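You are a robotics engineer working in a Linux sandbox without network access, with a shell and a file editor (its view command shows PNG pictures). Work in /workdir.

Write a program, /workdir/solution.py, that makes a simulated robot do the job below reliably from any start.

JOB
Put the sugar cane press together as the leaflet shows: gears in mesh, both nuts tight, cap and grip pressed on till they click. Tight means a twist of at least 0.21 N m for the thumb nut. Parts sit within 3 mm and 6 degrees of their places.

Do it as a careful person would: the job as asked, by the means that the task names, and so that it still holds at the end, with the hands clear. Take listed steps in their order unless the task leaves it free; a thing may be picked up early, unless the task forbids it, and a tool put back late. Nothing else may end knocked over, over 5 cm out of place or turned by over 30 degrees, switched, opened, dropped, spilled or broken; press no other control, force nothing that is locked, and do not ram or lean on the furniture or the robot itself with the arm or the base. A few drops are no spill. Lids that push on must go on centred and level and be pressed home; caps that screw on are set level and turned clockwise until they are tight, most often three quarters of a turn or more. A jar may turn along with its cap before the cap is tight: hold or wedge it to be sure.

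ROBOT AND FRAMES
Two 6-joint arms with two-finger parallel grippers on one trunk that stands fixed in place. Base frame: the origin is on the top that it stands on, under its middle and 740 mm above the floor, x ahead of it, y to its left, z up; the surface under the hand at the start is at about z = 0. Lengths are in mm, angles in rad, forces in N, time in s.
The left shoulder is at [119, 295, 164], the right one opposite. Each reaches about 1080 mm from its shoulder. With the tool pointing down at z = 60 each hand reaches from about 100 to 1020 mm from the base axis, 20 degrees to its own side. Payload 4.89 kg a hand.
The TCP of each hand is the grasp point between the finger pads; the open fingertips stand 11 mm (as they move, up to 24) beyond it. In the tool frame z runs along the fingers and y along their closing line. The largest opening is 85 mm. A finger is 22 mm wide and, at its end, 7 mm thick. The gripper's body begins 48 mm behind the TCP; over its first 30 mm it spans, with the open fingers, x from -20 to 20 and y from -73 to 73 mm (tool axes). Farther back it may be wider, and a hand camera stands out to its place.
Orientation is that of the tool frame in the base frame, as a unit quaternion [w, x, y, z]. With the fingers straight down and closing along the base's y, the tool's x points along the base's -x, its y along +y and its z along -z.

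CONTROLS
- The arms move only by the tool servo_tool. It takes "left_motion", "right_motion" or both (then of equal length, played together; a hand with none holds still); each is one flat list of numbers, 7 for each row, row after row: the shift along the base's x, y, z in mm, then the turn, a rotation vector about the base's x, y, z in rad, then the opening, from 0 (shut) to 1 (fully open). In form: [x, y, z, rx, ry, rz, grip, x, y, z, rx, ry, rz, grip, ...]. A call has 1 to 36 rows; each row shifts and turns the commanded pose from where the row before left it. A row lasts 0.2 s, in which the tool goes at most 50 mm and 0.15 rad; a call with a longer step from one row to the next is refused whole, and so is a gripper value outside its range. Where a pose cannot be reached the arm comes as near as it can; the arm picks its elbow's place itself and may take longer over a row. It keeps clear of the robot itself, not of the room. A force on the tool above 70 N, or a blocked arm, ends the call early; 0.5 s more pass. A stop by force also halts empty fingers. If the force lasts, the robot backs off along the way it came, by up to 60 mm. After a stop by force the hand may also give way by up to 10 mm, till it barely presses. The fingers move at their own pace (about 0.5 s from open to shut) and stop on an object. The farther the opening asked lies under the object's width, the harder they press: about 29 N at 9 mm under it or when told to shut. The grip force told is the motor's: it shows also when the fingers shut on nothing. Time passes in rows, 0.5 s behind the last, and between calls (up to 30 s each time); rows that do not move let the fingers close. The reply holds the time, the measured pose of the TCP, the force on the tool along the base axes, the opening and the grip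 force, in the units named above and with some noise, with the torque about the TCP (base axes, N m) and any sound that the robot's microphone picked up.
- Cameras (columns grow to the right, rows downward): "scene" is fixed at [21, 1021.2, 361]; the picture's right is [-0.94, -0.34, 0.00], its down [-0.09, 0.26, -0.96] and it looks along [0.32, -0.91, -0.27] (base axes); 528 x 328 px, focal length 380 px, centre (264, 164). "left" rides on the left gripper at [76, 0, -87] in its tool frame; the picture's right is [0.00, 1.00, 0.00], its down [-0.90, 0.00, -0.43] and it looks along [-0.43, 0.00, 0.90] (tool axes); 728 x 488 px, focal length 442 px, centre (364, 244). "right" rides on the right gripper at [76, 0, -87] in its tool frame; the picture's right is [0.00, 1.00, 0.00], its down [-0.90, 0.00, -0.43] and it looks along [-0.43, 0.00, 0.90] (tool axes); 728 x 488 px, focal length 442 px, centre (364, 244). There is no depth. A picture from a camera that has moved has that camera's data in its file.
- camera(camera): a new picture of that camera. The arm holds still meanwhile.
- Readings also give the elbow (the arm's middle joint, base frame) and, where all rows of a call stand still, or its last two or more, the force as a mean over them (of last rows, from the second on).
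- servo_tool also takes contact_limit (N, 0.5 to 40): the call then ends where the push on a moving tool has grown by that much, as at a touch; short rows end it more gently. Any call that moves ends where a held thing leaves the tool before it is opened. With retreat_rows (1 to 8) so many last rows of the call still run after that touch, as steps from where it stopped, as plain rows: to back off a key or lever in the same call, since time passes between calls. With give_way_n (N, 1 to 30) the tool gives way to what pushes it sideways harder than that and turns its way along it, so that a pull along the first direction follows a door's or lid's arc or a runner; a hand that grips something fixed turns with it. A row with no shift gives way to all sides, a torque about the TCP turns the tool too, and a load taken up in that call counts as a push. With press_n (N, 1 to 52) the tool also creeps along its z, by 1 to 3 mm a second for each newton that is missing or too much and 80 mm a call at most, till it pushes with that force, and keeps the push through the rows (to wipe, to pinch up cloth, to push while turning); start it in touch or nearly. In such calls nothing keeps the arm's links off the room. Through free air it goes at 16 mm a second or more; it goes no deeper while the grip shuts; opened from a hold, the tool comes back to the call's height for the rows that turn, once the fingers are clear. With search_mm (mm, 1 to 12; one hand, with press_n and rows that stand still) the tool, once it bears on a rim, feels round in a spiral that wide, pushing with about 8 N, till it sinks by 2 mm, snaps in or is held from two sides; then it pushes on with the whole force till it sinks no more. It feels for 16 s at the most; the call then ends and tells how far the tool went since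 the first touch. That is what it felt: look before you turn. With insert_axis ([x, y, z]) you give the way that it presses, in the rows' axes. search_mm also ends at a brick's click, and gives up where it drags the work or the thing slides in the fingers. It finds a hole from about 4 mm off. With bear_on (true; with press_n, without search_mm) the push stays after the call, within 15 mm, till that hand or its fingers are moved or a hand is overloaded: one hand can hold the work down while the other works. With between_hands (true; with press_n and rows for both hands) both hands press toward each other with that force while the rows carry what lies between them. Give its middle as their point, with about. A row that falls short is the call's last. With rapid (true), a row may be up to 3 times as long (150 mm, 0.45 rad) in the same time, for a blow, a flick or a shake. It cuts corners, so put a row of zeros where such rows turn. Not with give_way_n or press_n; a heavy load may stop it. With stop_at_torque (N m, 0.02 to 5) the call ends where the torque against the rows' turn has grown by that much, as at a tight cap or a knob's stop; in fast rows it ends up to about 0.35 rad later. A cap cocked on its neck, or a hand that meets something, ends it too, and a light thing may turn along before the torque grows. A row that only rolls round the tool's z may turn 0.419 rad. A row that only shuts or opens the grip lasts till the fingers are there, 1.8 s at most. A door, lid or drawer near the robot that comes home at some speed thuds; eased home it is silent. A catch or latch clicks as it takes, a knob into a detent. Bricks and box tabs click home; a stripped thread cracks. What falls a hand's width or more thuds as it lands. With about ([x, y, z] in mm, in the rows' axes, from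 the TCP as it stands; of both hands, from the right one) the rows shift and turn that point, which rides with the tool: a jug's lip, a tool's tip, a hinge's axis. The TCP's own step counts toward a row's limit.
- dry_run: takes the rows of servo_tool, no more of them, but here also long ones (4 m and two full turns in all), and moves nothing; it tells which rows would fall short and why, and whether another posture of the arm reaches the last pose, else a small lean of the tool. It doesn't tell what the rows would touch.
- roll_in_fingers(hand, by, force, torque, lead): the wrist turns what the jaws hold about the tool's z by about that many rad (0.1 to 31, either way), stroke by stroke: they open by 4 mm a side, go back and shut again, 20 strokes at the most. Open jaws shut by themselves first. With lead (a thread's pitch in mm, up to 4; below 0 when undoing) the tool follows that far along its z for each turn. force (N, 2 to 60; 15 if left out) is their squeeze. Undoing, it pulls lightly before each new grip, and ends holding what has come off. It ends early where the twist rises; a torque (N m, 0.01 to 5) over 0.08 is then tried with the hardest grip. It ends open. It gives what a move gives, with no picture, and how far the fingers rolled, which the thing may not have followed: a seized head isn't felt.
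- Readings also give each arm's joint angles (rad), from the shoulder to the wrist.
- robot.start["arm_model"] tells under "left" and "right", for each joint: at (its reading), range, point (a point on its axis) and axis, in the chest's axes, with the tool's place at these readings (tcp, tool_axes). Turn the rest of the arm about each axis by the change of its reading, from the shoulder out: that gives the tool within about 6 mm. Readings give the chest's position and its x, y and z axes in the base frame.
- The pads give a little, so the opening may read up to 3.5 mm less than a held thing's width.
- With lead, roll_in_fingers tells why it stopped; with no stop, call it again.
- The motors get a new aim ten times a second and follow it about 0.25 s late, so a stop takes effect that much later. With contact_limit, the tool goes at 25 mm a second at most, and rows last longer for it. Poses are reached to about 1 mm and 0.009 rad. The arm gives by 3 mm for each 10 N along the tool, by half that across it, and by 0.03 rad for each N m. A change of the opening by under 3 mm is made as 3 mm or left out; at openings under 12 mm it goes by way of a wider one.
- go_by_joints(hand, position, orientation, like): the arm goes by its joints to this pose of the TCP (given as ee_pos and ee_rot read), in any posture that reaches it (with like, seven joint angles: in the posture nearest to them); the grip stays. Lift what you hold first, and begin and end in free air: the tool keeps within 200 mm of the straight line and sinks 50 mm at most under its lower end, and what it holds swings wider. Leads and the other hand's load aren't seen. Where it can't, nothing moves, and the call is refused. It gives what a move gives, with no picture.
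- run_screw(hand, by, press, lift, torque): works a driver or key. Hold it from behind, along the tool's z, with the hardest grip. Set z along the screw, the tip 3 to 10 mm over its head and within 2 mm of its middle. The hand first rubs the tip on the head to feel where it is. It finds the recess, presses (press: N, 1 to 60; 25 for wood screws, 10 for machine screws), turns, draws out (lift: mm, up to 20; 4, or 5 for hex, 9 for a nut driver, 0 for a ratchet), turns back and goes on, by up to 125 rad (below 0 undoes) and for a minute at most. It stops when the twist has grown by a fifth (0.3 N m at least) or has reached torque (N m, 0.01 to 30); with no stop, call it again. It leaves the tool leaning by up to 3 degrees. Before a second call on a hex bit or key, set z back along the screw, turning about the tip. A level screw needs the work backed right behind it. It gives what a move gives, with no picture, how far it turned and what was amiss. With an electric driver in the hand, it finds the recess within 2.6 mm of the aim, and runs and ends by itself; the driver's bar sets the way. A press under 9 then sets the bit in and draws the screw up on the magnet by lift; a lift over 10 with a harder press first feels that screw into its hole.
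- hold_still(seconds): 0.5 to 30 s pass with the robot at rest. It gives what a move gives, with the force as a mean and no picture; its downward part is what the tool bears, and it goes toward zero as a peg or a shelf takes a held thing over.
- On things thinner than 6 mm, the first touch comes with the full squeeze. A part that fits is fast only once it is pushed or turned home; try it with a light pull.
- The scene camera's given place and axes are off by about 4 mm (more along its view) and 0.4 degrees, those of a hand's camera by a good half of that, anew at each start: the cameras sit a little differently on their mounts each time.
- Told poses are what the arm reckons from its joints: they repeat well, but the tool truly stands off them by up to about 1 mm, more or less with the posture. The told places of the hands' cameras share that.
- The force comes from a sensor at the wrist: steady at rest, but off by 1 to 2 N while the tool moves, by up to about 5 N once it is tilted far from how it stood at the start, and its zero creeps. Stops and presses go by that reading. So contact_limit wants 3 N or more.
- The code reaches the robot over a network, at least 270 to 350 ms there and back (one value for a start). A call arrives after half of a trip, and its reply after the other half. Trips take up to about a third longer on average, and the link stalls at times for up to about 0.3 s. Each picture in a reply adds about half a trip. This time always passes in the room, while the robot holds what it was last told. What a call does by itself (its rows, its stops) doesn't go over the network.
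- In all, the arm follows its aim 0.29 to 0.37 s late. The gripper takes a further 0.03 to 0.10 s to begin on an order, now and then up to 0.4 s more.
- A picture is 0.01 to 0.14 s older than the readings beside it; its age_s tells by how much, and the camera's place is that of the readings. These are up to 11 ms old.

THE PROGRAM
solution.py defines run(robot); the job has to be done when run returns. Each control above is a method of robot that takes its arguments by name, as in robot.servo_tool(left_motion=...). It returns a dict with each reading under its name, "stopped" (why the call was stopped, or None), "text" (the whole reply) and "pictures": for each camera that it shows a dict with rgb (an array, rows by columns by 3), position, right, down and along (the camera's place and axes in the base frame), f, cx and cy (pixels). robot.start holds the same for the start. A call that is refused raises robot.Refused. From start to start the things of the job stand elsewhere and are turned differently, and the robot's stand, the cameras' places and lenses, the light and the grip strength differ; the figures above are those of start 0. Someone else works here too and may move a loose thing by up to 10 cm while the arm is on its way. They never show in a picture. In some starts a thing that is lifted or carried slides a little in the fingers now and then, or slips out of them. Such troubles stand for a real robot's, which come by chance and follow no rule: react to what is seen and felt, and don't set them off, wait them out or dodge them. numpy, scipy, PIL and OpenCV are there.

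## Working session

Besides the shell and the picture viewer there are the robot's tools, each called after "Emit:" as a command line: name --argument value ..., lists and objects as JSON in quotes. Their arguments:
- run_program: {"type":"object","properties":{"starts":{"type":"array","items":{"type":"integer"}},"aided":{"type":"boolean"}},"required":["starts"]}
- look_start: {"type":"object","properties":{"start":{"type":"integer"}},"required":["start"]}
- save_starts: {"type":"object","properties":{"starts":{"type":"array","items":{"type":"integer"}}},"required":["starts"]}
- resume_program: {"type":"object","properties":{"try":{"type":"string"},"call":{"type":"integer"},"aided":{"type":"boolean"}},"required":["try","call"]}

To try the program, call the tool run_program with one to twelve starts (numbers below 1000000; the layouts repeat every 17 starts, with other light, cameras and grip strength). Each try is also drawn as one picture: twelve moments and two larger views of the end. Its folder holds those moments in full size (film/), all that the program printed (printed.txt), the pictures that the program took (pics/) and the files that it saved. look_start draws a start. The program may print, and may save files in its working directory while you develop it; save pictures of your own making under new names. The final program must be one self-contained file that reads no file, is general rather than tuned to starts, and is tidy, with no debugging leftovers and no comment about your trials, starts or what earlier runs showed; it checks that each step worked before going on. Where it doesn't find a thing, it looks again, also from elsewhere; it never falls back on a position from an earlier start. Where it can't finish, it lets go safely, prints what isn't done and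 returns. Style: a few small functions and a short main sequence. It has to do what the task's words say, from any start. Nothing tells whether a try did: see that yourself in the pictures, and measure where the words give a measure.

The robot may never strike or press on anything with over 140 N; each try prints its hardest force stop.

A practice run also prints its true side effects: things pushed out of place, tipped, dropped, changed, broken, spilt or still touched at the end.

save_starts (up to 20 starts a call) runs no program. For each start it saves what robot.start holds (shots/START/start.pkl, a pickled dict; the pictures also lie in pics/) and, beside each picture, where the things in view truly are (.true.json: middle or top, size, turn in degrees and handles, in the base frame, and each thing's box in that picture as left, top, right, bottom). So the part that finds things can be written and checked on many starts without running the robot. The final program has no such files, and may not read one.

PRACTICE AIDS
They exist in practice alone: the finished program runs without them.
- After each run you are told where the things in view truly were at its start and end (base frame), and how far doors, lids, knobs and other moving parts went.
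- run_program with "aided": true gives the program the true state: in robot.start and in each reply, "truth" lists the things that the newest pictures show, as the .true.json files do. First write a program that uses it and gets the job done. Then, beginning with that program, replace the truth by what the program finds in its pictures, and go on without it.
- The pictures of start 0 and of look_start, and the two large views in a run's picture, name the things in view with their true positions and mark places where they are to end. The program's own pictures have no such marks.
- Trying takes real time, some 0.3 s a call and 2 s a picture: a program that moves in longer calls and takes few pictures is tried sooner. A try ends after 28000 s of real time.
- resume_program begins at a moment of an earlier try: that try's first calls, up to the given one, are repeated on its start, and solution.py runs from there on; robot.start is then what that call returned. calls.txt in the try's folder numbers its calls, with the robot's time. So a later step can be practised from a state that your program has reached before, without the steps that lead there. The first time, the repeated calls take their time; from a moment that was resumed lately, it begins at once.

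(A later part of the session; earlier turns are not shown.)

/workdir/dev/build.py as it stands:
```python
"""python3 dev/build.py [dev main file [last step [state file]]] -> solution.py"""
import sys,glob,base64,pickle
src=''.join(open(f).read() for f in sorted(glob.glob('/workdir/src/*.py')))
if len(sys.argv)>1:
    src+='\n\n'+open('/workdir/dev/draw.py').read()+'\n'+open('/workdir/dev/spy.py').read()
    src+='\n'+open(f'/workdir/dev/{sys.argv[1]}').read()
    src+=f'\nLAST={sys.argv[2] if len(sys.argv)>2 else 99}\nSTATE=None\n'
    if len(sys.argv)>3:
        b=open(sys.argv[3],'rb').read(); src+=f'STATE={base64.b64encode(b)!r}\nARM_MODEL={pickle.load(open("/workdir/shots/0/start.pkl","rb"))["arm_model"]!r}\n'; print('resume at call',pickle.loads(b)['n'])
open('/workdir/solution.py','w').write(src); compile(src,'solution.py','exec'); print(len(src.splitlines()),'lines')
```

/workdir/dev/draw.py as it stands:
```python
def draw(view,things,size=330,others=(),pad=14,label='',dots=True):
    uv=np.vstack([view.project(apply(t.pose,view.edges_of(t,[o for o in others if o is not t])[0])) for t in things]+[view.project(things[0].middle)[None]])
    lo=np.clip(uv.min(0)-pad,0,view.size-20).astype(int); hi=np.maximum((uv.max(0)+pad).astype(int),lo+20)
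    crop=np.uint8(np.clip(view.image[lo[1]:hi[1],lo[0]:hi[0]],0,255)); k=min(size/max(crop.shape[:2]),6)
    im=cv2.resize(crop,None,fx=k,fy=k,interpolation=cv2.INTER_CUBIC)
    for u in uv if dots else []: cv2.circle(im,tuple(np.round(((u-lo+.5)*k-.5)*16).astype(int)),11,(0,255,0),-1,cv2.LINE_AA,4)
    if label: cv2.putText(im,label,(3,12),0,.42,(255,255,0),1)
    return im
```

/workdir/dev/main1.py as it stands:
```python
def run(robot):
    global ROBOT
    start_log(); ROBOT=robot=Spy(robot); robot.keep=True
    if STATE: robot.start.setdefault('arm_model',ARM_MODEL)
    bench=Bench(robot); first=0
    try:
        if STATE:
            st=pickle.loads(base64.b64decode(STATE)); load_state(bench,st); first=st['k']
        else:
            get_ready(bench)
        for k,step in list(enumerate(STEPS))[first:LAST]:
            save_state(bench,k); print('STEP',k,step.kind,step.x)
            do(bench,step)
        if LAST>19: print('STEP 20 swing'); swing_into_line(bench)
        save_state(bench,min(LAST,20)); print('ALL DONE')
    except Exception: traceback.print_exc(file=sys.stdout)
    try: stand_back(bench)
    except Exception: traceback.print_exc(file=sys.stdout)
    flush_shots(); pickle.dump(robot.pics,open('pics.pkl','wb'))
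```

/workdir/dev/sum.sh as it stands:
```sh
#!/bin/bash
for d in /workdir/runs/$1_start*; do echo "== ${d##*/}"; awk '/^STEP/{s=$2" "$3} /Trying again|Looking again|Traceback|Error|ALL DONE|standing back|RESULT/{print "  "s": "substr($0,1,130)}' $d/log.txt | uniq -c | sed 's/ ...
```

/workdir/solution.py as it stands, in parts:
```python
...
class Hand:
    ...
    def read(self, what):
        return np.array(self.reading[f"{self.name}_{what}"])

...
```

Emit:
resume_program --try "037_start61" --call 383

```text
start 61: the program ran to its end; ended at 983 s after 154 calls; force stops 0; side effects: none; picture: runs/038_start61/film.png
truly, at the start (base frame, mm): juice pan middle [165.0, -247.0, 8.0], turned 97.0 degrees; side roller middle [323.0, 320.0, 58.0], turned -160.0 degrees; drive roller middle [493.0, 44.0, 67.0], turned -84.0 degrees; side roller middle [559.0, 265.0, 58.0], turned -37.0 degrees; spacer tube middle [323.0, 470.0, 52.0], turned -83.0 degrees; spacer tube middle [330.0, 410.0, 52.0], turned -83.0 degrees; top plate middle [475.0, -146.0, 5.0], turned -68.0 degrees; bronze bushing middle [226.0, 399.0, 7.0], turned -178.0 degrees; gear wheel middle [465.0, 663.0, 7.0], turned -50.0 degrees; bronze bushing middle [346.0, -104.0, 7.0], turned -98.0 degrees; gear wheel middle [240.0, 320.0, 7.0], turned 177.0 degrees; bronze bushing middle [247.0, 221.0, 7.0], turned 62.0 degrees; gear wheel middle [451.0, 305.0, 7.0], turned -7.0 degrees; press crank middle [519.0, 159.0, 20.0], turned 0.0 degrees; thumb nut middle [485.0, 237.0, 7.0], turned -145.0 degrees; thumb nut middle [304.0, 111.0, 7.0], turned -13.0 degrees
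truly, at the end (base frame, mm): juice pan middle [364.0, 150.0, 38.0], turned -90.0 degrees; side roller middle [380.0, 198.0, 90.0], turned -173.0 degrees; drive roller middle [380.0, 150.0, 99.0], turned -101.0 degrees; side roller middle [380.0, 102.0, 90.0], turned -126.0 degrees; spacer tube middle [380.0, 268.0, 74.0], turned -113.0 degrees; spacer tube middle [380.0, 33.0, 74.0], turned -139.0 degrees; top plate middle [380.0, 150.0, 124.0], turned 90.0 degrees; gear wheel middle [465.0, 663.0, 7.0], turned -50.0 degrees; gear wheel middle [451.0, 305.0, 7.0], turned -7.0 degrees; press crank middle [519.0, 159.0, 20.0], turned 0.0 degrees; thumb nut middle [485.0, 237.0, 7.0], turned -145.0 degrees; thumb nut middle [304.0, 111.0, 7.0], turned -13.0 degrees; crank grip middle [635.0, -193.0, 13.0], turned 133.0 degrees; roller holder middle [500.0, 470.0, 10.0], turned -90.0 degrees; parts board middle [320.0, 495.0, 13.0], turned -83.0 degrees
```

```bash
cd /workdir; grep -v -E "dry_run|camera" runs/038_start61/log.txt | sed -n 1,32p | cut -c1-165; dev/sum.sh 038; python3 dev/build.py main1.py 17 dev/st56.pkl
```

```text
== state 6 at call 383 t=708.9
STEP 6 plate 0
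  plan: none [] 1cpu
  plan: none [] 1cpu
   #385 t=714.6 servo_tool right {} pos=[500.1, -429.5, 409.6] F=[0.3, 0.2, 1.2] M=[-0.01, 0.06, 0.0] open=85.2 |  | ['left_mean force=[0.37, -0.09, 0.33]', 'right_m
  #388 plan left plate mid [371.04 149.41 144.74] yaw 87.8 tilt 43.0 from [295.29  -1.1  158.22   0.33   0.6    1.11] room [ 8.42 25.     inf] to [229.98 -24.97  23.
   #389 t=717.5 servo_tool left {} pos=[500.6, 430.2, 410.4] F=[0.2, -0.2, 0.6] M=[0.01, 0.05, 0.0] open=64.4 |  | ['left_mean force=[0.3, -0.22, 0.27]', 'right_mean
   #392 t=721.8 servo_tool left {} pos=[358.1, 149.8, 227.5] F=[-2.8, 0.2, 0.8] M=[-0.04, -0.18, 0.02] open=64.4 |  | ['left_mean force=[-3.7, -0.29, 1.27]', 'right_
   #395 t=726.7 servo_tool left {} pos=[357.9, 149.8, 227.3] F=[-2.6, 0.2, 0.9] M=[-0.03, -0.15, 0.01] open=64.4 |  | ['left_mean force=[-2.92, 0.34, 0.78]', 'right_
  #396 examine plate mid [370.69 149.64 144.41] yaw 87.9 tilt 43.0 moved [-0.36  0.24 -0.33] 0deg clear 0.72 
   #397 t=733.8 servo_tool left {} pos=[358.3, 150.7, 227.5] F=[-3.1, 0.6, 1.0] M=[-0.08, -0.21, -0.04] open=64.4 |  | ["left joints allow a turn about the tool's z 
   #398 t=737.8 servo_tool left {'contact_limit': 8} pos=[358.0, 149.8, 158.7] F=[-3.3, -0.1, 0.7] M=[0.01, -0.25, 0.04] open=64.4 |  | ["left joints allow a turn ab
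   #399 t=739.2 servo_tool left {'contact_limit': 8} pos=[357.8, 149.9, 157.6] F=[-3.5, 0.0, 0.9] M=[0.0, -0.24, 0.03] open=64.4 |  | ["left joints allow a turn abou
   #400 t=740.7 servo_tool left {'contact_limit': 8} pos=[358.9, 149.5, 157.4] F=[-3.5, 0.1, 0.9] M=[-0.01, -0.23, 0.03] open=64.4 |  | ["left joints allow a turn ab
   #401 t=742.1 servo_tool left {'contact_limit': 8} pos=[357.9, 151.0, 158.7] F=[-3.2, 0.3, 0.7] M=[-0.04, -0.22, -0.01] open=64.4 |  | ["left joints allow a turn a
   #402 t=743.6 servo_tool left {'contact_limit': 8} pos=[357.8, 149.9, 157.3] F=[-2.8, 0.5, 1.0] M=[-0.07, -0.17, -0.02] open=64.4 |  | ["left joints allow a turn a
   #403 t=745.2 servo_tool left {} pos=[358.1, 150.0, 158.1] F=[-3.2, 0.7, 3.5] M=[-0.08, -0.35, -0.02] open=50.1 |  | ['left_mean force=[-3.04, 0.65, 2.73]', 'right
   #404 t=747.9 servo_tool left {'contact_limit': 20} pos=[371.5, 150.4, 173.9] F=[5.5, 0.8, -1.3] M=[0.17, -0.18, -0.61] open=50.1 |  | ["left joints allow a turn a
   #406 t=750.3 servo_tool left {} pos=[346.8, 102.5, 239.0] F=[-0.1, 0.2, 0.0] M=[-0.04, 0.01, -0.02] open=0.0 | stopped in row 6 (left hand): the held thing left t
Trying again: the plate has slipped out of the fingers.
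   #408 t=757.3 servo_tool left {} pos=[347.4, 102.2, 234.2] F=[0.1, -0.3, 0.1] M=[0.04, 0.01, 0.0] open=0.0 |  | ['left_mean force=[0.04, -0.34, 0.4]', 'right_mean 
   #411 t=762.4 servo_tool left {} pos=[346.2, 102.6, 235.2] F=[0.0, -0.6, 0.2] M=[0.09, 0.0, -0.01] open=0.0 |  | ['left_mean force=[0.03, -0.51, 0.41]', 'right_mea
   #414 t=767.3 servo_tool left {} pos=[346.7, 102.2, 235.2] F=[0.6, -0.4, 0.5] M=[0.05, 0.09, -0.01] open=0.0 |  | ['left_mean force=[0.36, -0.35, 0.09]', 'right_me
   #417 t=772.3 servo_tool left {} pos=[346.7, 102.1, 235.7] F=[0.0, -0.3, 0.1] M=[0.04, -0.02, 0.01] open=0.0 |  | ['left_mean force=[0.17, -0.39, -0.1]', 'right_me
   #419 t=774.7 servo_tool left {} pos=[346.7, 102.0, 235.6] F=[0.0, -0.5, 0.1] M=[0.06, -0.01, 0.0] open=85.2 |  | ['left_mean force=[-0.02, -0.37, 0.04]', 'right_m
   #421 t=781.1 servo_tool left {} pos=[450.4, 330.4, 394.2] F=[1.4, -0.6, 0.0] M=[0.05, 0.19, -0.04] open=85.2 |  | ['left_mean force=[1.13, -0.32, 0.11]', 'right_m
   #424 t=784.4 servo_tool left {} pos=[299.9, 289.8, 394.2] F=[1.7, -0.2, 0.0] M=[0.01, 0.24, -0.04] open=85.2 |  | ['left_mean force=[1.11, -0.53, -0.4]', 'right_m
   #427 t=788.3 servo_tool left {} pos=[289.8, 300.4, 230.4] F=[2.8, -0.5, -0.8] M=[0.0, 0.35, -0.09] open=85.2 |  | ['left_mean force=[2.55, -0.47, -1.37]', 'right_
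   #430 t=792.2 servo_tool left {} pos=[259.8, 70.6, 229.6] F=[2.3, 0.1, -1.4] M=[-0.04, 0.37, -0.05] open=85.2 |  | ['left_mean force=[2.17, -1.13, -1.11]', 'right_
   #433 t=796.0 servo_tool left {} pos=[300.3, 59.9, 395.7] F=[1.1, 0.1, -0.3] M=[-0.04, 0.16, -0.02] open=85.2 |  | ['left_mean force=[1.39, -0.27, 0.48]', 'right_m
   #436 t=799.3 servo_tool left {} pos=[450.2, 59.7, 394.7] F=[1.0, -0.2, -0.2] M=[0.0, 0.13, -0.03] open=85.2 |  | ['left_mean force=[1.45, -0.25, 0.38]', 'right_me
   #439 t=802.8 servo_tool left {} pos=[603.2, 100.0, 394.7] F=[0.9, -0.1, 0.1] M=[-0.02, 0.11, -0.03] open=85.2 |  | ['left_mean force=[1.21, 0.13, 0.51]', 'right_m
== 038_start61
  6 plate: Trying again: the plate has slipped out of the fingers.
  7 bushing: ALL DONE
resume at call 1181
1952 lines
```

Emit:
resume_program --try "037_start56" --call 1181

```text
start 56: the program ran to its end; ended at 2530 s after 147 calls; force stops 0; side effects: none; picture: runs/039_start56/film.png
truly, at the start (base frame, mm): juice pan middle [329.0, -405.0, 8.0], turned -79.0 degrees; side roller middle [268.0, 274.0, 58.0], turned -87.0 degrees; drive roller middle [579.0, 253.0, 67.0], turned 62.0 degrees; side roller middle [545.0, -19.0, 58.0], turned 150.0 degrees; spacer tube middle [363.0, 180.0, 52.0], turned -101.0 degrees; washer middle [384.0, 288.0, 18.0], turned -101.0 degrees; spacer tube middle [351.0, 121.0, 52.0], turned -101.0 degrees; washer middle [375.0, 239.0, 18.0], turned -101.0 degrees; top plate middle [582.0, -509.0, 5.0], turned 61.0 degrees; bronze bushing middle [448.0, -71.0, 7.0], turned -113.0 degrees; gear wheel middle [235.0, 365.0, 7.0], turned 159.0 degrees; bronze bushing middle [306.0, 38.0, 7.0], turned -99.0 degrees; bronze bushing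 middle [555.0, -225.0, 7.0], turned 20.0 degrees; gear wheel middle [611.0, 155.0, 7.0], turned 137.0 degrees; press crank middle [292.0, -207.0, 20.0], turned 83.0 degrees; thumb nut middle [235.0, -101.0, 7.0], turned -169.0 degrees
truly, at the end (base frame, mm): juice pan middle [364.0, -99.0, 38.0], turned -90.0 degrees; side roller middle [380.0, -148.0, 90.0], turned -136.0 degrees; drive roller middle [380.0, -100.0, 99.0], turned 31.0 degrees; side roller middle [380.0, -52.0, 90.0], turned 164.0 degrees; spacer tube middle [380.0, 18.0, 74.0], turned -72.0 degrees; top plate middle [380.0, -100.0, 124.0], turned 90.0 degrees; gear wheel middle [380.0, -149.0, 140.0], turned 105.0 degrees; gear wheel middle [380.0, -99.0, 140.0], turned -30.0 degrees; gear wheel middle [380.0, -52.0, 140.0], turned 105.0 degrees; thumb nut middle [380.0, 18.0, 138.0], turned 169.0 degrees; shaft cap middle [101.0, -189.0, 8.0], turned -49.0 degrees
```

```bash
cd /workdir && python3 dev/build.py && cp solution.py dev/clean_v3.py && wc -l solution.py && awk 'length>120' solution.py && python3 -c "import ast,sys; ast.parse(open('solution.py').read()); print('ok')" && diff dev/clean_v2.py solution.py | head -300
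```

```text
1813 lines
1813 solution.py
ok
269a270,272
> # How the flat ones may also stand against something, once they have fallen.
> SLANTS = {"gear": (0.5 * Y, 1.0 * Y, LYING), "washer": (1.1 * Y,), "nut": (0.9 * Y, 2.2 * Y),
>           "plate": (0.9 * X, PI / 2 * X), "pan": (0.7 * X, -0.7 * X)}
396a400,408
>     def ground_beside(self, things):
>         """Where neither the fingers nor these things cover the picture."""
>         mask = self.open_ground.copy()
>         for thing, prism in ((thing, prism) for thing in things for prism in thing.shape.prisms if not prism.hollow):
>             corners = apply(thing.pose, np.vstack([raised(prism.corners, z) for z in (prism.z0, prism.z1)]))
>             if apply(inverse(self.camera), corners)[:, 2].min() > 20:
>                 cv2.fillConvexPoly(mask, cv2.convexHull(np.int32(self.project(corners))), 0)
>         return mask
> 
526,534c538,555
<     """Fit a thing that may lean any way."""
<     found, others, keyed = Thing(thing.kind, thing.pose), neighbours(thing, others), thing.shape.period > 2
<     for (shift, turn), axis in itertools.product(((6, 0.4), (3, 0.2), (2, 0.1)), (1, 2, 0)):
<         frame = pose(found.middle, np.roll(found.pose[:3, :3], axis, axis=1))
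<         found.pose = sweep(found, views, frame, shift, turn * (keyed or axis > 0), others)
<     found.pose = align(found, views, frame, (2, 2, 2, 0.05, 0.05, 0.05 * keyed), others)[0]
<     if propped(found, others):
<         return found, clearness(found, views, others)
<     return locate(found, views, others) if found.lying or found.kind == "crank" else (found, 0.0)
---
>     """Fit a thing that may lean any way, for as long as that makes it clearer."""
>     others, keyed = neighbours(thing, others), thing.shape.period > 2 or thing.kind == "gear"
>     best, clearest = thing, -1.0
>     for _ in range(3):
>         found = Thing(thing.kind, best.pose)
>         for (shift, turn), axis in itertools.product(((6, 0.4), (3, 0.2), (2, 0.1)), (1, 2, 0)):
>             frame = pose(found.middle, np.roll(found.pose[:3, :3], axis, axis=1))
>             found.pose = sweep(found, views, frame, shift, turn * (keyed or axis > 0), others)
>         found.pose = align(found, views, frame, (2, 2, 2, 0.05, 0.05, 0.05 * keyed), others)[0]
>         clear = clearness(found, views, others)
>         if clear < clearest + 0.03:
>             break
>         best, clearest = found, clear
>         if not 0.2 < clear < 0.5:
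>             break
>     if propped(best, others):
>         return best, clearest
>     return locate(best, views, others) if best.lying or best.kind == "crank" else (best, 0.0)
561,562c582,586
< def overhead(views, colour, height):
<     """A map of the table, in rows along x and columns along y, of where the views agree on a colour at this height."""
---
> def overhead(views, colour, height, known=()):
>     """A map of the table, in rows along x and columns along y, of where the views agree on a colour at this height.
> 
>     A view has no say where it shows one of the known things.
>     """
569c593
<                       for image in (view.colours[colour], view.open_ground))
---
>                       for image in (view.colours[colour], view.ground_beside(known)))
603c627
< def blobs(kind, rest, views):
---
> def blobs(kind, rest, views, known=()):
606c630,631
<     chart = overhead([view for view in views if view.camera[2, 3] > height + 80], SHAPES[kind].colour, height)
---
>     high = [view for view in views if view.camera[2, 3] > height + 80]
>     chart = overhead(high, SHAPES[kind].colour, height, known)
651,652c676,677
< def find(kind, views, known, count=1, heights=(0,), hints=(), leaning=False, doubts=()):
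<     """The count clearest parts of a kind that are none of the known things, resting at these heights or near a hint.
---
> class Search:
>     """A search for the count clearest parts of a kind that are none of the known things.
656,666d680
<     def possible(thing):
<         props = [other for other in known if other.kind != "leaflet"]
<         supported = -2 < thing.bottom and (thing.bottom < 2 or propped(thing, props))
<         return supported and best_views(views, thing.middle) and not overlaps(thing, known)
< 
<     def fitted(guess):
<         return locate(guess, best_views(views, guess.middle), known, 5, turn_doubt(guess), 1.5 * leaning)
< 
<     def rating(fit):
<         filled = max([0.4] + [share for guess, share in guesses if np.linalg.norm(guess.middle - fit[0].middle) < 25])
<         return fit[1] * filled * novelty(fit[0], known) ** 0.5
668,672c682,739
<     def rank(fit):
<         return -rating(fit) * 0.6 ** sum(np.linalg.norm(fit[0].middle - place) < 12 for place in doubts)
< 
<     fits, guesses, found = [fitted(hint) for hint in hints if possible(hint)], [], []
<     if leaning or sum(clear > 0.45 for _, clear in fits) < count:
---
>     def __init__(self, kind, views, known, count, doubts):
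>         self.kind, self.views, self.known, self.count, self.doubts = kind, views, known, count, doubts
>         self.guesses, self.fits = [], []
> 
>     def possible(self, thing):
>         props = [other for other in self.known if other.kind != "leaflet"]
>         supported = -3 < thing.bottom and (thing.bottom < 2 or propped(thing, props))
>         return supported and best_views(self.views, thing.middle) and not overlaps(thing, self.known)
> 
>     def rating(self, fit):
>         near = [share for guess, share in self.guesses if np.linalg.norm(guess.middle - fit[0].middle) < 25]
>         return fit[1] * max([0.4] + near) * novelty(fit[0], self.known) ** 0.5
> 
>     def rank(self, fit):
>         return -self.rating(fit) * 0.6 ** sum(np.linalg.norm(fit[0].middle - place) < 12 for place in self.doubts)
> 
>     def fit(self, guesses, rise):
>         fits = [locate(guess, best_views(self.views, guess.middle), self.known, 5, turn_doubt(guess), rise)
>                 for guess in guesses]
>         self.fits += fits
>         return fits
> 
>     def fit_blobs(self, rankings, spares, rise):
>         places = [place for ranking in rankings for place in
>                   itertools.islice((place for place in ranking if self.possible(place[0])), self.count + spares)]
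>         self.guesses += places
>         return self.fit([guess for guess, _ in places], rise)
> 
>     def let_lean(self, fits, number):
>         for thing, _ in sorted(fits, key=self.rank)[:number]:
>             thing, clear = locate_freely(thing, best_views(self.views, thing.middle), self.known)
>             self.fits.append((thing, LEAN_ODDS * clear))
> 
>     def look_beside_things(self, sure):
>         """Fit the patches of the part's colour that nothing known explains, where it may lean or be half hidden."""
>         borders = [thing for thing in self.known if thing.kind in ("brink", "leaflet")]
>         others = [thing for thing in self.known if thing not in borders] + sure
>         outskirts = cKDTree(np.vstack([thing.skin for thing in borders])[:, :2])
>         for turn in RESTS[self.kind] + SLANTS.get(self.kind, ()):
>             rankings = [[place for place in ranking if outskirts.query(place[0].middle[:2])[0] > 60]
>                         for ranking in blobs(self.kind, resting(self.kind, turn), self.views, others)]
>             self.let_lean(self.fit_blobs(rankings, 1 - len(sure), 1.5), 3)
> 
>     def best(self):
>         found = []
>         for fit in sorted(self.fits, key=self.rank):
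>             thing, others = fit[0], [other for other, _ in found]
>             apart = len(found) < self.count and all(np.hypot(*(thing.middle - t.middle)[:2]) > 15 for t in others)
>             if apart and self.rating(fit) > 0.14 and self.possible(thing) and not overlaps(thing, others):
>                 found.append(fit)
>         return found
> 
> 
> def find(kind, views, known, count=1, heights=(0,), hints=(), fallen=False, doubts=()):
>     """Parts of a kind that rest at these heights or near a hint; one that has fallen may also lean."""
>     search = Search(kind, views, known, count, doubts)
>     hinted = search.fit(filter(search.possible, hints), 1.5 * fallen)
>     if fallen or sum(clear > 0.45 for _, clear in hinted) < count:
674,685c741,748
<             for places in blobs(kind, resting(kind, turn, height), views):
<                 spares = 1 if leaning and height else 3
<                 guesses += itertools.islice((place for place in places if possible(place[0])), count + spares)
<     fits += [fitted(guess) for guess, _ in guesses]
<     for thing, _ in sorted(fits, key=rank)[:(count + 3) * leaning]:
<         thing, clear = locate_freely(thing, best_views(views, thing.middle), known)
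<         fits.append((thing, LEAN_ODDS * clear))
<     for fit in sorted(fits, key=rank):
<         apart = all(np.hypot(*(fit[0].middle - other.middle)[:2]) > 15 for other in found)
<         if len(found) < count and apart and rating(fit) > 0.14 and possible(fit[0]) and not overlaps(fit[0], found):
<             found.append(fit[0])
<     return found
---
>             rankings = blobs(kind, resting(kind, turn, height), views)
>             search.fit_blobs(rankings, 1 if fallen and height else 3, 1.5 * fallen)
>     if fallen:
>         search.let_lean(search.fits, count + 3)
>         sure = [fit[0] for fit in search.best() if search.rank(fit) < -0.2]
>         if len(sure) < count:
>             search.look_beside_things(sure)
>     return [thing for thing, _ in search.best()]
1085a1149
> THREADED = ("pan", "plate", "gear", "crank")    # may catch on a shaft by a hole as they fall
1146c1210
<     floor = part.bottom + hold.floor
---
>     steepest = 0.8 if part.kind in ("plate", "pan", "crank") else 0.45
1149c1213,1214
<         if abs(across[2]) < 0.45:
---
>         floor = hold.floor + part.bottom * (abs(across[2]) < 0.3 or steepest < 0.5)
>         if abs(across[2]) < steepest:
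1267a1333
>     level_out(hand)
1279a1346,1353
> def level_out(hand):
>     """Turn a part level where it hangs askew on the press, so that it doesn't bind on a shaft when it is lifted."""
>     part = hand.held
>     if part.bottom > 25 and part.pose[2, 2] > 0.55 and not part.upright and part.kind in THREADED:
>         turn = unit(np.cross(part.pose[:3, 2], Z)) * tilt_between(part.pose, at())
>         hand.move(pose(part.middle + 11 * Z, turn) @ pose(-part.middle) @ hand.tool, pace=3, contact_limit=20)
> 
> 
1695c1769
<     for _ in range(4):
---
>     for allowance in (1.5, 1.5, 2.0, 2.5):
1701c1775
<         if np.linalg.norm(pull) < 1.3:
---
>         if np.linalg.norm(pull) < allowance:
1703c1777
<         tow(bench, hand, seen.pose @ move.grasp, move.opening, pull)
---
>         tow(bench, hand, seen.pose @ move.grasp, move.opening, pull + 0.7 * unit(pull))
```

```bash
cd /workdir && grep -n -i -E "debug|trial|start [0-9]|truth|open\(|pickle|imwrite|TODO" solution.py; python3 -m pyflakes solution.py 2>/dev/null; sed -n 1,30p solution.py; tail -n 75 solution.py
```

```text
"""Assemble the sugar cane press in the order of its leaflet.

Lengths are in mm and angles in rad; a pose is a 4 x 4 matrix in the robot's base frame.
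"""
import copy
import itertools
from collections import deque
from dataclasses import dataclass
from functools import cached_property, lru_cache

import cv2
import numpy as np
from scipy.optimize import least_squares
from scipy.spatial import cKDTree
from scipy.spatial.transform import Rotation

X, Y, Z = np.eye(3)
PI = np.pi


class Trouble(Exception):
    """Something did not work and may be tried again; place is where to look first."""

    def __init__(self, message, place=None):
        super().__init__(message)
        self.place = place


class Mistaken(Trouble):
    """A part is not where it seemed to be, so that what is seen at that place is to be doubted."""
    goal = step.goals(bench.hands[0])[0]
    hints = [Thing(step.kind, at(z=z) @ goal) for z in (0, step.entry - step.z)]
    bench.take_stock(bench.survey(shift) + list(bench.glances), family(step.kind), hints)
    if step.fit in (slide_on, key_on):
        return next((part for part in bench.loose if part.kind == step.kind and seated(part, goal)), None)


def do(bench, step):
    """Carry out a step, as often as it takes."""
    bench.tried, bench.doubts, trouble = [], [], None
    for shift in (None, *RETRIES):
        try:
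            part = trouble and recover(bench, step, trouble, shift) or install(bench, step)
        except Trouble as error:
            trouble = error
            print(f"Trying again: {trouble}.")
        else:
            bench.loose.remove(part)
            return bench.built.append(part)
    raise trouble


def swing_into_line(bench):
    """Turn the crank by its grip till that is seen over the base's middle line."""
    grip = bench.built[-1]
    move = plan(bench, [grip], STEPS[-1].goals, STRAIGHT)
    if not move:
        raise Trouble("there is no room to turn the crank into line")
    hand = move.hand
    hand.open_to(move.opening)
    for allowance in (1.5, 1.5, 2.0, 2.5):
        views = bench.inspect(hand, clear_of(grip, grip.pose @ move.grasp, move.opening))
        seen, clear = locate(grip, views, bench.things, shift=6, rise=2)
        if clear < 0.3:
            raise Trouble("the grip was not seen clearly on the crank")
        pull = -apply(inverse(hand.base), seen.middle)[1] * hand.base[:3, 1]
        if np.linalg.norm(pull) < allowance:
            return
        tow(bench, hand, seen.pose @ move.grasp, move.opening, pull + 0.7 * unit(pull))
        grip.pose = pose(pull) @ seen.pose
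    raise Trouble("the crank does not stay in line with the base")


# ---------------------------------------------------------------- the job

def get_ready(bench):
    for shift in RETRIES[:3]:
        try:
            return bench.get_bearings(shift)
        except Trouble as trouble:
            print(f"Looking again: {trouble}.")
    raise Trouble("the press could not be made out on the table")


def stand_back(bench):
    """Put down whatever is held and take both hands clear."""
    for action in (empty_hands, *[lambda bench, hand=hand: bench.park(hand) for hand in bench.hands]):
        try:
            action(bench)
        except (Trouble, bench.robot.Refused) as trouble:
            print(f"While standing back: {trouble}.")


def run(robot):
    bench = Bench(robot)
    try:
        get_ready(bench)
        for step in STEPS:
            do(bench, step)
        swing_into_line(bench)
        print("The press is put together.")
    except Exception as trouble:
        missing = ", ".join(step.kind for step in STEPS[max(len(bench.built) - 1, 0):])
        print(f"Not done ({trouble!r}). Still to be put in: {missing or 'nothing'}.")
    stand_back(bench)
```

Emit:
run_program --starts '[63,64,65,66,67,68,69,70]' --aided false

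```text
start 63: the program ran to its end; ended at 2347 s after 1243 calls; force stops 0; side effects: none; picture: runs/040_start63/film.png
truly, at the start (base frame, mm): juice pan middle [414.0, -208.0, 8.0], turned -68.0 degrees; side roller middle [628.0, 291.0, 23.0], turned 107.0 degrees; drive roller middle [180.0, 357.0, 67.0], turned 108.0 degrees; side roller middle [583.0, 436.0, 58.0], turned -121.0 degrees; spacer tube middle [393.0, 371.0, 52.0], turned -91.0 degrees; washer middle [394.0, 481.0, 18.0], turned -91.0 degrees; spacer tube middle [392.0, 311.0, 52.0], turned -91.0 degrees; washer middle [393.0, 431.0, 18.0], turned -91.0 degrees; top plate middle [613.0, -336.0, 5.0], turned 63.0 degrees; gear wheel middle [304.0, 380.0, 7.0], turned -32.0 degrees; gear wheel middle [305.0, 599.0, 7.0], turned 118.0 degrees; bronze bushing middle [407.0, -426.0, 7.0], turned 157.0 degrees; gear wheel middle [144.0, 34.0, 7.0], turned 155.0 degrees; press crank middle [111.0, -121.0, 20.0], turned -139.0 degrees; thumb nut middle [507.0, 158.0, 7.0], turned 25.0 degrees; thumb nut middle [500.0, 50.0, 7.0], turned 57.0 degrees
truly, at the end (base frame, mm): juice pan middle [363.0, 49.0, 38.0], turned -90.0 degrees; side roller middle [380.0, 2.0, 90.0], turned -16.0 degrees; drive roller middle [380.0, 50.0, 99.0], turned 90.0 degrees; side roller middle [380.0, 98.0, 90.0], turned -136.0 degrees; spacer tube middle [380.0, -68.0, 74.0], turned -152.0 degrees; spacer tube middle [380.0, 168.0, 74.0], turned 165.0 degrees; top plate middle [380.0, 50.0, 124.0], turned 90.0 degrees; gear wheel middle [380.0, 51.0, 140.0], turned -149.0 degrees; gear wheel middle [380.0, 98.0, 140.0], turned 45.0 degrees; gear wheel middle [380.0, 3.0, 140.0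], turned -135.0 degrees; press crank middle [380.0, -1.0, 168.0], turned -90.0 degrees; thumb nut middle [380.0, 168.0, 138.0], turned -64.0 degrees; crank grip middle [380.0, -55.0, 188.0], turned -152.0 degrees; shaft cap middle [380.0, 50.0, 166.0], turned 52.0 degrees; roller holder middle [511.0, 368.0, 10.0], turned -87.0 degrees; parts board middle [396.0, 396.0, 13.0], turned -87.0 degrees
Trying again: the grip does not lie as it seemed to.
The press is put together.

start 64: the program ran to its end; ended at 2079 s after 1045 calls; force stops 0; side effects: none; picture: runs/040_start64/film.png
truly, at the start (base frame, mm): juice pan middle [413.0, -387.0, 8.0], turned -75.0 degrees; side roller middle [600.0, 241.0, 58.0], turned 20.0 degrees; drive roller middle [468.0, 79.0, 67.0], turned -21.0 degrees; side roller middle [701.0, 254.0, 58.0], turned -138.0 degrees; spacer tube middle [407.0, 272.0, 52.0], turned -78.0 degrees; washer middle [385.0, 380.0, 18.0], turned -78.0 degrees; spacer tube middle [420.0, 213.0, 52.0], turned -78.0 degrees; washer middle [395.0, 331.0, 18.0], turned -78.0 degrees; top plate middle [539.0, -398.0, 5.0], turned -92.0 degrees; bronze bushing middle [497.0, -111.0, 7.0], turned 47.0 degrees; gear wheel middle [303.0, 223.0, 7.0], turned -15.0 degrees; bronze bushing middle [473.0, -14.0, 7.0], turned -93.0 degrees; bronze bushing middle [491.0, -219.0, 7.0], turned 127.0 degrees; press crank middle [164.0, -332.0, 20.0], turned 83.0 degrees; thumb nut middle [310.0, -211.0, 7.0], turned 79.0 degrees; thumb nut middle [556.0, 38.0, 7.0], turned 88.0 degrees
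truly, at the end (base frame, mm): juice pan middle [364.0, -50.0, 38.0], turned -90.0 degrees; side roller middle [380.0, -2.0, 90.0], turned -16.0 degrees; drive roller middle [380.0, -50.0, 99.0], turned -28.0 degrees; side roller middle [380.0, -98.0, 90.0], turned 104.0 degrees; spacer tube middle [381.0, -168.0, 74.0], turned -123.0 degrees; washer middle [380.0, 68.0, 130.0], turned -125.0 degrees; spacer tube middle [380.0, 68.0, 74.0], turned -79.0 degrees; top plate middle [380.0, -50.0, 124.0], turned 90.0 degrees; gear wheel middle [380.0, -2.0, 140.0], turned -15.0 degrees; gear wheel middle [380.0, -50.0, 140.0], turned -88.0 degrees; gear wheel middle [380.0, -98.0, 140.0], turned -135.0 degrees; press crank middle [380.0, -101.0, 168.0], turned -90.0 degrees; thumb nut middle [380.0, -168.0, 138.0], turned -46.0 degrees; thumb nut middle [380.0, 68.0, 138.0], turned 27.0 degrees; crank grip middle [379.0, -155.0, 188.0], turned -12.0 degrees; shaft cap middle [380.0, -50.0, 166.0], turned 133.0 degrees
Trying again: the fingers missed the bushing.
The press is put together.

start 65: the program ran to its end; ended at 1914 s after 965 calls; force stops 0; side effects: none; picture: runs/040_start65/film.png
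truly, at the start (base frame, mm): juice pan middle [276.0, -371.0, 8.0], turned 45.0 degrees; side roller middle [621.0, 366.0, 23.0], turned 109.0 degrees; drive roller middle [483.0, 93.0, 67.0], turned 150.0 degrees; side roller middle [350.0, 479.0, 58.0], turned 122.0 degrees; spacer tube middle [357.0, 233.0, 52.0], turned -90.0 degrees; washer middle [358.0, 343.0, 18.0], turned -90.0 degrees; spacer tube middle [357.0, 173.0, 52.0], turned -90.0 degrees; washer middle [357.0, 293.0, 18.0], turned -90.0 degrees; top plate middle [305.0, -566.0, 5.0], turned -165.0 degrees; bronze bushing middle [274.0, -204.0, 7.0], turned -14.0 degrees; gear wheel middle [240.0, 160.0, 7.0], turned 48.0 degrees; bronze bushing middle [435.0, -277.0, 7.0], turned 63.0 degrees; gear wheel middle [201.0, -137.0, 7.0], turned -130.0 degrees; press crank middle [524.0, -179.0, 20.0], turned -13.0 degrees; thumb nut middle [513.0, -108.0, 7.0], turned -78.0 degrees; thumb nut middle [568.0, 115.0, 7.0], turned -66.0 degrees
truly, at the end (base frame, mm): juice pan middle [363.0, -50.0, 38.0], turned -89.0 degrees; side roller middle [380.0, -98.0, 90.0], turned -136.0 degrees; drive roller middle [380.0, -50.0, 99.0], turned 150.0 degrees; side roller middle [380.0, -2.0, 90.0], turned 44.0 degrees; spacer tube middle [380.0, -167.0, 74.0], turned -119.0 degrees; spacer tube middle [380.0, 69.0, 74.0], turned -79.0 degrees; washer middle [380.0, 68.0, 130.0], turned -120.0 degrees; top plate middle [380.0, -49.0, 124.0], turned -90.0 degrees; gear wheel middle [380.0, -1.0, 140.0], turned 45.0 degrees; gear wheel middle [380.0, -50.0, 140.0], turned 151.0 degrees; gear wheel middle [380.0, -98.0, 140.0], turned -134.0 degrees; press crank middle [381.0, -101.0, 168.0], turned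 -89.0 degrees; thumb nut middle [380.0, 68.0, 138.0], turned -106.0 degrees; crank grip middle [381.0, -155.0, 188.0], turned 18.0 degrees; shaft cap middle [380.0, -50.0, 166.0], turned 16.0 degrees; roller holder middle [534.0, 267.0, 10.0], turned -72.0 degrees
Trying again: the grip does not lie as it seemed to.
The press is put together.

start 66: the program ran to its end; ended at 2758 s after 1442 calls; force stops 0; side effects: none; picture: runs/040_start66/film.png
truly, at the start (base frame, mm): juice pan middle [362.0, -377.0, 8.0], turned 88.0 degrees; side roller middle [574.0, 253.0, 58.0], turned -179.0 degrees; drive roller middle [574.0, 376.0, 67.0], turned -177.0 degrees; spacer tube middle [400.0, 241.0, 52.0], turned -99.0 degrees; spacer tube middle [390.0, 181.0, 52.0], turned -99.0 degrees; top plate middle [578.0, -452.0, 5.0], turned 77.0 degrees; bronze bushing middle [445.0, -236.0, 7.0], turned 178.0 degrees; gear wheel middle [450.0, 462.0, 7.0], turned -74.0 degrees; bronze bushing middle [174.0, -342.0, 7.0], turned 170.0 degrees; gear wheel middle [297.0, 443.0, 7.0], turned -165.0 degrees; bronze bushing middle [261.0, -109.0, 7.0], turned -35.0 degrees; gear wheel middle [512.0, 5.0, 7.0], turned 178.0 degrees; press crank middle [285.0, -525.0, 20.0], turned 163.0 degrees; thumb nut middle [267.0, 66.0, 7.0], turned -59.0 degrees; thumb nut middle [486.0, -87.0, 7.0], turned -138.0 degrees; crank grip middle [210.0, -266.0, 13.0], turned 129.0 degrees
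truly, at the end (base frame, mm): juice pan middle [364.0, -50.0, 38.0], turned -90.0 degrees; side roller middle [380.0, -2.0, 90.0], turned 164.0 degrees; drive roller middle [380.0, -50.0, 99.0], turned -150.0 degrees; side roller middle [380.0, -98.0, 90.0], turned 166.0 degrees; spacer tube middle [380.0, -167.0, 74.0], turned -145.0 degrees; spacer tube middle [380.0, 68.0, 74.0], turned -70.0 degrees; top plate middle [380.0, -50.0, 124.0], turned -90.0 degrees; gear wheel middle [380.0, -2.0, 140.0], turned -135.0 degrees; gear wheel middle [380.0, -49.0, 140.0], turned 91.0 degrees; gear wheel middle [380.0, -98.0, 140.0], turned 165.0 degrees; press crank middle [379.0, -101.0, 168.0], turned -91.0 degrees; thumb nut middle [380.0, 68.0, 138.0], turned -70.0 degrees; thumb nut middle [380.0, -168.0, 138.0], turned -98.0 degrees; crank grip middle [378.0, -155.0, 188.0], turned 126.0 degrees; shaft cap middle [380.0, -50.0, 166.0], turned 58.0 degrees; roller holder middle [500.0, 270.0, 10.0], turned -90.0 degrees
Trying again: the drive roller has slipped out of the fingers.
Trying again: the nut has slipped out of the fingers.
Trying again: the nut has slipped out of the fingers.
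Trying again: the nut did not run down tight.
Trying again: the grip has slipped out of the fingers.
The press is put together.

start 67: the program ran to its end; ended at 1877 s after 895 calls; force stops 0; side effects: none; picture: runs/040_start67/film.png
truly, at the start (base frame, mm): juice pan middle [428.0, -314.0, 8.0], turned -84.0 degrees; side roller middle [635.0, 315.0, 58.0], turned -11.0 degrees; drive roller middle [499.0, 103.0, 67.0], turned -104.0 degrees; side roller middle [228.0, 153.0, 58.0], turned 111.0 degrees; spacer tube middle [395.0, 367.0, 52.0], turned -94.0 degrees; washer middle [402.0, 477.0, 18.0], turned -94.0 degrees; spacer tube middle [391.0, 308.0, 52.0], turned -94.0 degrees; washer middle [399.0, 427.0, 18.0], turned -94.0 degrees; top plate middle [536.0, -237.0, 5.0], turned -95.0 degrees; bronze bushing middle [223.0, -169.0, 7.0], turned 43.0 degrees; gear wheel middle [277.0, 518.0, 7.0], turned 173.0 degrees; bronze bushing middle [478.0, -29.0, 7.0], turned -9.0 degrees; gear wheel middle [216.0, 232.0, 7.0], turned -163.0 degrees; bronze bushing middle [293.0, 16.0, 7.0], turned -13.0 degrees; gear wheel middle [215.0, 322.0, 7.0], turned 41.0 degrees; press crank middle [218.0, -284.0, 20.0], turned 85.0 degrees
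truly, at the end (base frame, mm): juice pan middle [364.0, 50.0, 38.0], turned -90.0 degrees; side roller middle [380.0, 2.0, 90.0], turned -76.0 degrees; drive roller middle [380.0, 50.0, 99.0], turned -149.0 degrees; side roller middle [380.0, 98.0, 90.0], turned 106.0 degrees; spacer tube middle [380.0, -68.0, 74.0], turned -154.0 degrees; spacer tube middle [380.0, 168.0, 74.0], turned 161.0 degrees; washer middle [380.0, 168.0, 130.0], turned -135.0 degrees; top plate middle [380.0, 50.0, 124.0], turned -90.0 degrees; gear wheel middle [380.0, 98.0, 140.0], turned 165.0 degrees; gear wheel middle [380.0, 2.0, 140.0], turned 166.0 degrees; gear wheel middle [380.0, 51.0, 140.0], turned -29.0 degrees; press crank middle [380.0, -1.0, 168.0], turned -90.0 degrees; thumb nut middle [380.0, 168.0, 138.0], turned -7.0 degrees; crank grip middle [380.0, -55.0, 188.0], turned 78.0 degrees; shaft cap middle [380.0, 50.0, 166.0], turned 161.0 degrees; roller holder middle [500.0, 370.0, 10.0], turned -90.0 degrees
The press is put together.

start 68: the program ran to its end; ended at 2034 s after 1046 calls; force stops 0; side effects: none; picture: runs/040_start68/film.png
truly, at the start (base frame, mm): juice pan middle [396.0, -205.0, 8.0], turned -117.0 degrees; side roller middle [638.0, 455.0, 23.0], turned 90.0 degrees; drive roller middle [437.0, 554.0, 67.0], turned -92.0 degrees; side roller middle [523.0, 553.0, 58.0], turned 20.0 degrees; spacer tube middle [405.0, 324.0, 52.0], turned -102.0 degrees; washer middle [428.0, 432.0, 18.0], turned -102.0 degrees; spacer tube middle [392.0, 266.0, 52.0], turned -102.0 degrees; washer middle [417.0, 383.0, 18.0], turned -102.0 degrees; top plate middle [564.0, -138.0, 5.0], turned -86.0 degrees; bronze bushing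 middle [470.0, 68.0, 7.0], turned 144.0 degrees; gear wheel middle [226.0, 527.0, 7.0], turned 0.0 degrees; bronze bushing middle [305.0, 155.0, 7.0], turned 64.0 degrees; gear wheel middle [181.0, 387.0, 7.0], turned 120.0 degrees; gear wheel middle [242.0, 143.0, 7.0], turned 91.0 degrees; press crank middle [199.0, -195.0, 20.0], turned 115.0 degrees; thumb nut middle [276.0, 456.0, 7.0], turned -33.0 degrees
truly, at the end (base frame, mm): juice pan middle [364.0, 50.0, 38.0], turned -90.0 degrees; side roller middle [380.0, 2.0, 90.0], turned -136.0 degrees; drive roller middle [380.0, 50.0, 99.0], turned 152.0 degrees; side roller middle [380.0, 98.0, 90.0], turned -16.0 degrees; spacer tube middle [380.0, -68.0, 74.0], turned -149.0 degrees; washer middle [380.0, -68.0, 130.0], turned -159.0 degrees; spacer tube middle [380.0, 168.0, 74.0], turned 168.0 degrees; top plate middle [380.0, 49.0, 124.0], turned -90.0 degrees; gear wheel middle [380.0, 2.0, 140.0], turned -74.0 degrees; gear wheel middle [380.0, 50.0, 140.0], turned 31.0 degrees; gear wheel middle [380.0, 98.0, 140.0], turned 45.0 degrees; press crank middle [380.0, -2.0, 168.0], turned -90.0 degrees; thumb nut middle [380.0, -68.0, 138.0], turned 174.0 degrees; thumb nut middle [380.0, 168.0, 138.0], turned -100.0 degrees; crank grip middle [380.0, -55.0, 188.0], turned -178.0 degrees; shaft cap middle [380.0, 50.0, 166.0], turned -123.0 degrees
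The press is put together.

start 69: the program ran to its end; ended at 4222 s after 2421 calls; force stops 1, the hardest at 70 N; side effects: cp nut1 on the floor; picture: runs/040_start69/film.png
truly, at the start (base frame, mm): juice pan middle [372.0, -337.0, 8.0], turned 2.0 degrees; side roller middle [407.0, 462.0, 58.0], turned 68.0 degrees; drive roller middle [541.0, -191.0, 67.0], turned 145.0 degrees; side roller middle [578.0, 261.0, 58.0], turned 145.0 degrees; spacer tube middle [413.0, 269.0, 52.0], turned -87.0 degrees; washer middle [407.0, 379.0, 18.0], turned -87.0 degrees; spacer tube middle [416.0, 209.0, 52.0], turned -87.0 degrees; washer middle [410.0, 329.0, 18.0], turned -87.0 degrees; top plate middle [550.0, -395.0, 5.0], turned -82.0 degrees; bronze bushing middle [455.0, -253.0, 7.0], turned 133.0 degrees; gear wheel middle [197.0, 338.0, 7.0], turned 114.0 degrees; bronze bushing middle [363.0, -252.0, 7.0], turned -85.0 degrees; gear wheel middle [230.0, 174.0, 7.0], turned -167.0 degrees; bronze bushing middle [155.0, -338.0, 7.0], turned -147.0 degrees; gear wheel middle [510.0, -77.0, 7.0], turned -97.0 degrees; press crank middle [201.0, -196.0, 20.0], turned 30.0 degrees
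truly, at the end (base frame, mm): juice pan middle [363.0, -50.0, 38.0], turned -89.0 degrees; side roller middle [380.0, -2.0, 90.0], turned -7.0 degrees; drive roller middle [380.0, -50.0, 99.0], turned 175.0 degrees; side roller middle [380.0, -98.0, 90.0], turned 55.0 degrees; spacer tube middle [380.0, 68.0, 74.0], turned -73.0 degrees; top plate middle [380.0, -50.0, 124.0], turned 90.0 degrees; bronze bushing middle [380.0, -2.0, 126.0], turned 171.0 degrees; gear wheel middle [197.0, 338.0, 7.0], turned 114.0 degrees; gear wheel middle [230.0, 174.0, 7.0], turned -167.0 degrees; gear wheel middle [510.0, -77.0, 7.0], turned -97.0 degrees; press crank middle [201.0, -196.0, 20.0], turned 30.0 degrees; thumb nut middle [380.0, 68.0, 138.0], turned -146.0 degrees; crank grip middle [359.0, -481.0, 13.0], turned 177.0 degrees; shaft cap middle [464.0, 28.0, 8.0], turned -166.0 degrees; roller holder middle [500.0, 270.0, 10.0], turned -90.0 degrees; parts board middle [412.0, 294.0, 13.0], turned -87.0 degrees
Trying again: the bushing has slipped out of the fingers.
Trying again: the nut has slipped out of the fingers.
Trying again: there was no room to take the nut.
Trying again: the nut has slipped out of the fingers.
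Trying again: there was no room to take the nut.
Trying again: the nut does not lie as it seemed to.
Trying again: no nut was found.
Trying again: no nut was found.
Trying again: no nut was found.
Trying again: the nut does not lie as it seemed to.
Trying again: no nut was found.
Trying again: no nut was found.
Trying again: the nut does not lie as it seemed to.
Trying again: no nut was found.
Trying again: no nut was found.
Trying again: no nut was found.
Trying again: there was no room to take the nut.
Trying again: the nut does not lie as it seemed to.
Trying again: there was no room to take the nut.
Trying again: the left hand did not get where it was sent (stopped in row 3 (left hand): the force on the tool passed its limit at 70 N (the readings are from after the stop); the commanded pose is now the measured one).
Trying again: there was no room to take the nut.
Trying again: the nut does not lie as it seemed to.
Trying again: the fingers missed the nut.
Trying again: no nut was found.
Trying again: no nut was found.
Trying again: no nut was found.
Trying again: there was no room to take the nut.
Not done (Trouble('there was no room to take the nut')). Still to be put in: nut, gear, gear, gear, crank, cap, grip.

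start 70: the program ran to its end; ended at 2772 s after 1427 calls; force stops 0; side effects: none; picture: runs/040_start70/film.png
truly, at the start (base frame, mm): juice pan middle [430.0, -351.0, 8.0], turned -113.0 degrees; side roller middle [680.0, 388.0, 58.0], turned -153.0 degrees; drive roller middle [142.0, 143.0, 67.0], turned 122.0 degrees; side roller middle [177.0, 63.0, 58.0], turned -94.0 degrees; spacer tube middle [341.0, 335.0, 52.0], turned -84.0 degrees; washer middle [330.0, 445.0, 18.0], turned -84.0 degrees; spacer tube middle [348.0, 276.0, 52.0], turned -84.0 degrees; washer middle [335.0, 395.0, 18.0], turned -84.0 degrees; top plate middle [567.0, -296.0, 5.0], turned -90.0 degrees; bronze bushing middle [285.0, -114.0, 7.0], turned 62.0 degrees; gear wheel middle [234.0, 208.0, 7.0], turned -100.0 degrees; bronze bushing middle [291.0, 8.0, 7.0], turned 1.0 degrees; gear wheel middle [559.0, 77.0, 7.0], turned -175.0 degrees; bronze bushing middle [485.0, 43.0, 7.0], turned 172.0 degrees; gear wheel middle [496.0, -50.0, 7.0], turned -41.0 degrees; press crank middle [102.0, -151.0, 20.0], turned -60.0 degrees
truly, at the end (base frame, mm): juice pan middle [364.0, 0.0, 38.0], turned -90.0 degrees; side roller middle [380.0, 48.0, 90.0], turned 164.0 degrees; drive roller middle [380.0, 0.0, 99.0], turned 152.0 degrees; side roller middle [380.0, -48.0, 90.0], turned -136.0 degrees; spacer tube middle [380.0, -118.0, 74.0], turned -145.0 degrees; spacer tube middle [380.0, 118.0, 74.0], turned -80.0 degrees; top plate middle [380.0, 0.0, 124.0], turned -90.0 degrees; gear wheel middle [380.0, 0.0, 140.0], turned -87.0 degrees; gear wheel middle [380.0, 48.0, 140.0], turned 165.0 degrees; gear wheel middle [381.0, -48.0, 140.0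], turned 46.0 degrees; press crank middle [381.0, -51.0, 168.0], turned -89.0 degrees; thumb nut middle [380.0, 118.0, 138.0], turned 17.0 degrees; crank grip middle [381.0, -105.0, 188.0], turned 0.0 degrees; shaft cap middle [380.0, 0.0, 166.0], turned -163.0 degrees; roller holder middle [500.0, 320.0, 10.0], turned -90.0 degrees; parts board middle [339.0, 360.0, 13.0], turned -84.0 degrees
Trying again: the plate has slipped out of the fingers.
Trying again: the gear has slipped out of the fingers.
Trying again: the grip has slipped out of the fingers.
Trying again: the grip has slipped out of the fingers.
Trying again: the grip has slipped out of the fingers.
The press is put together.
```

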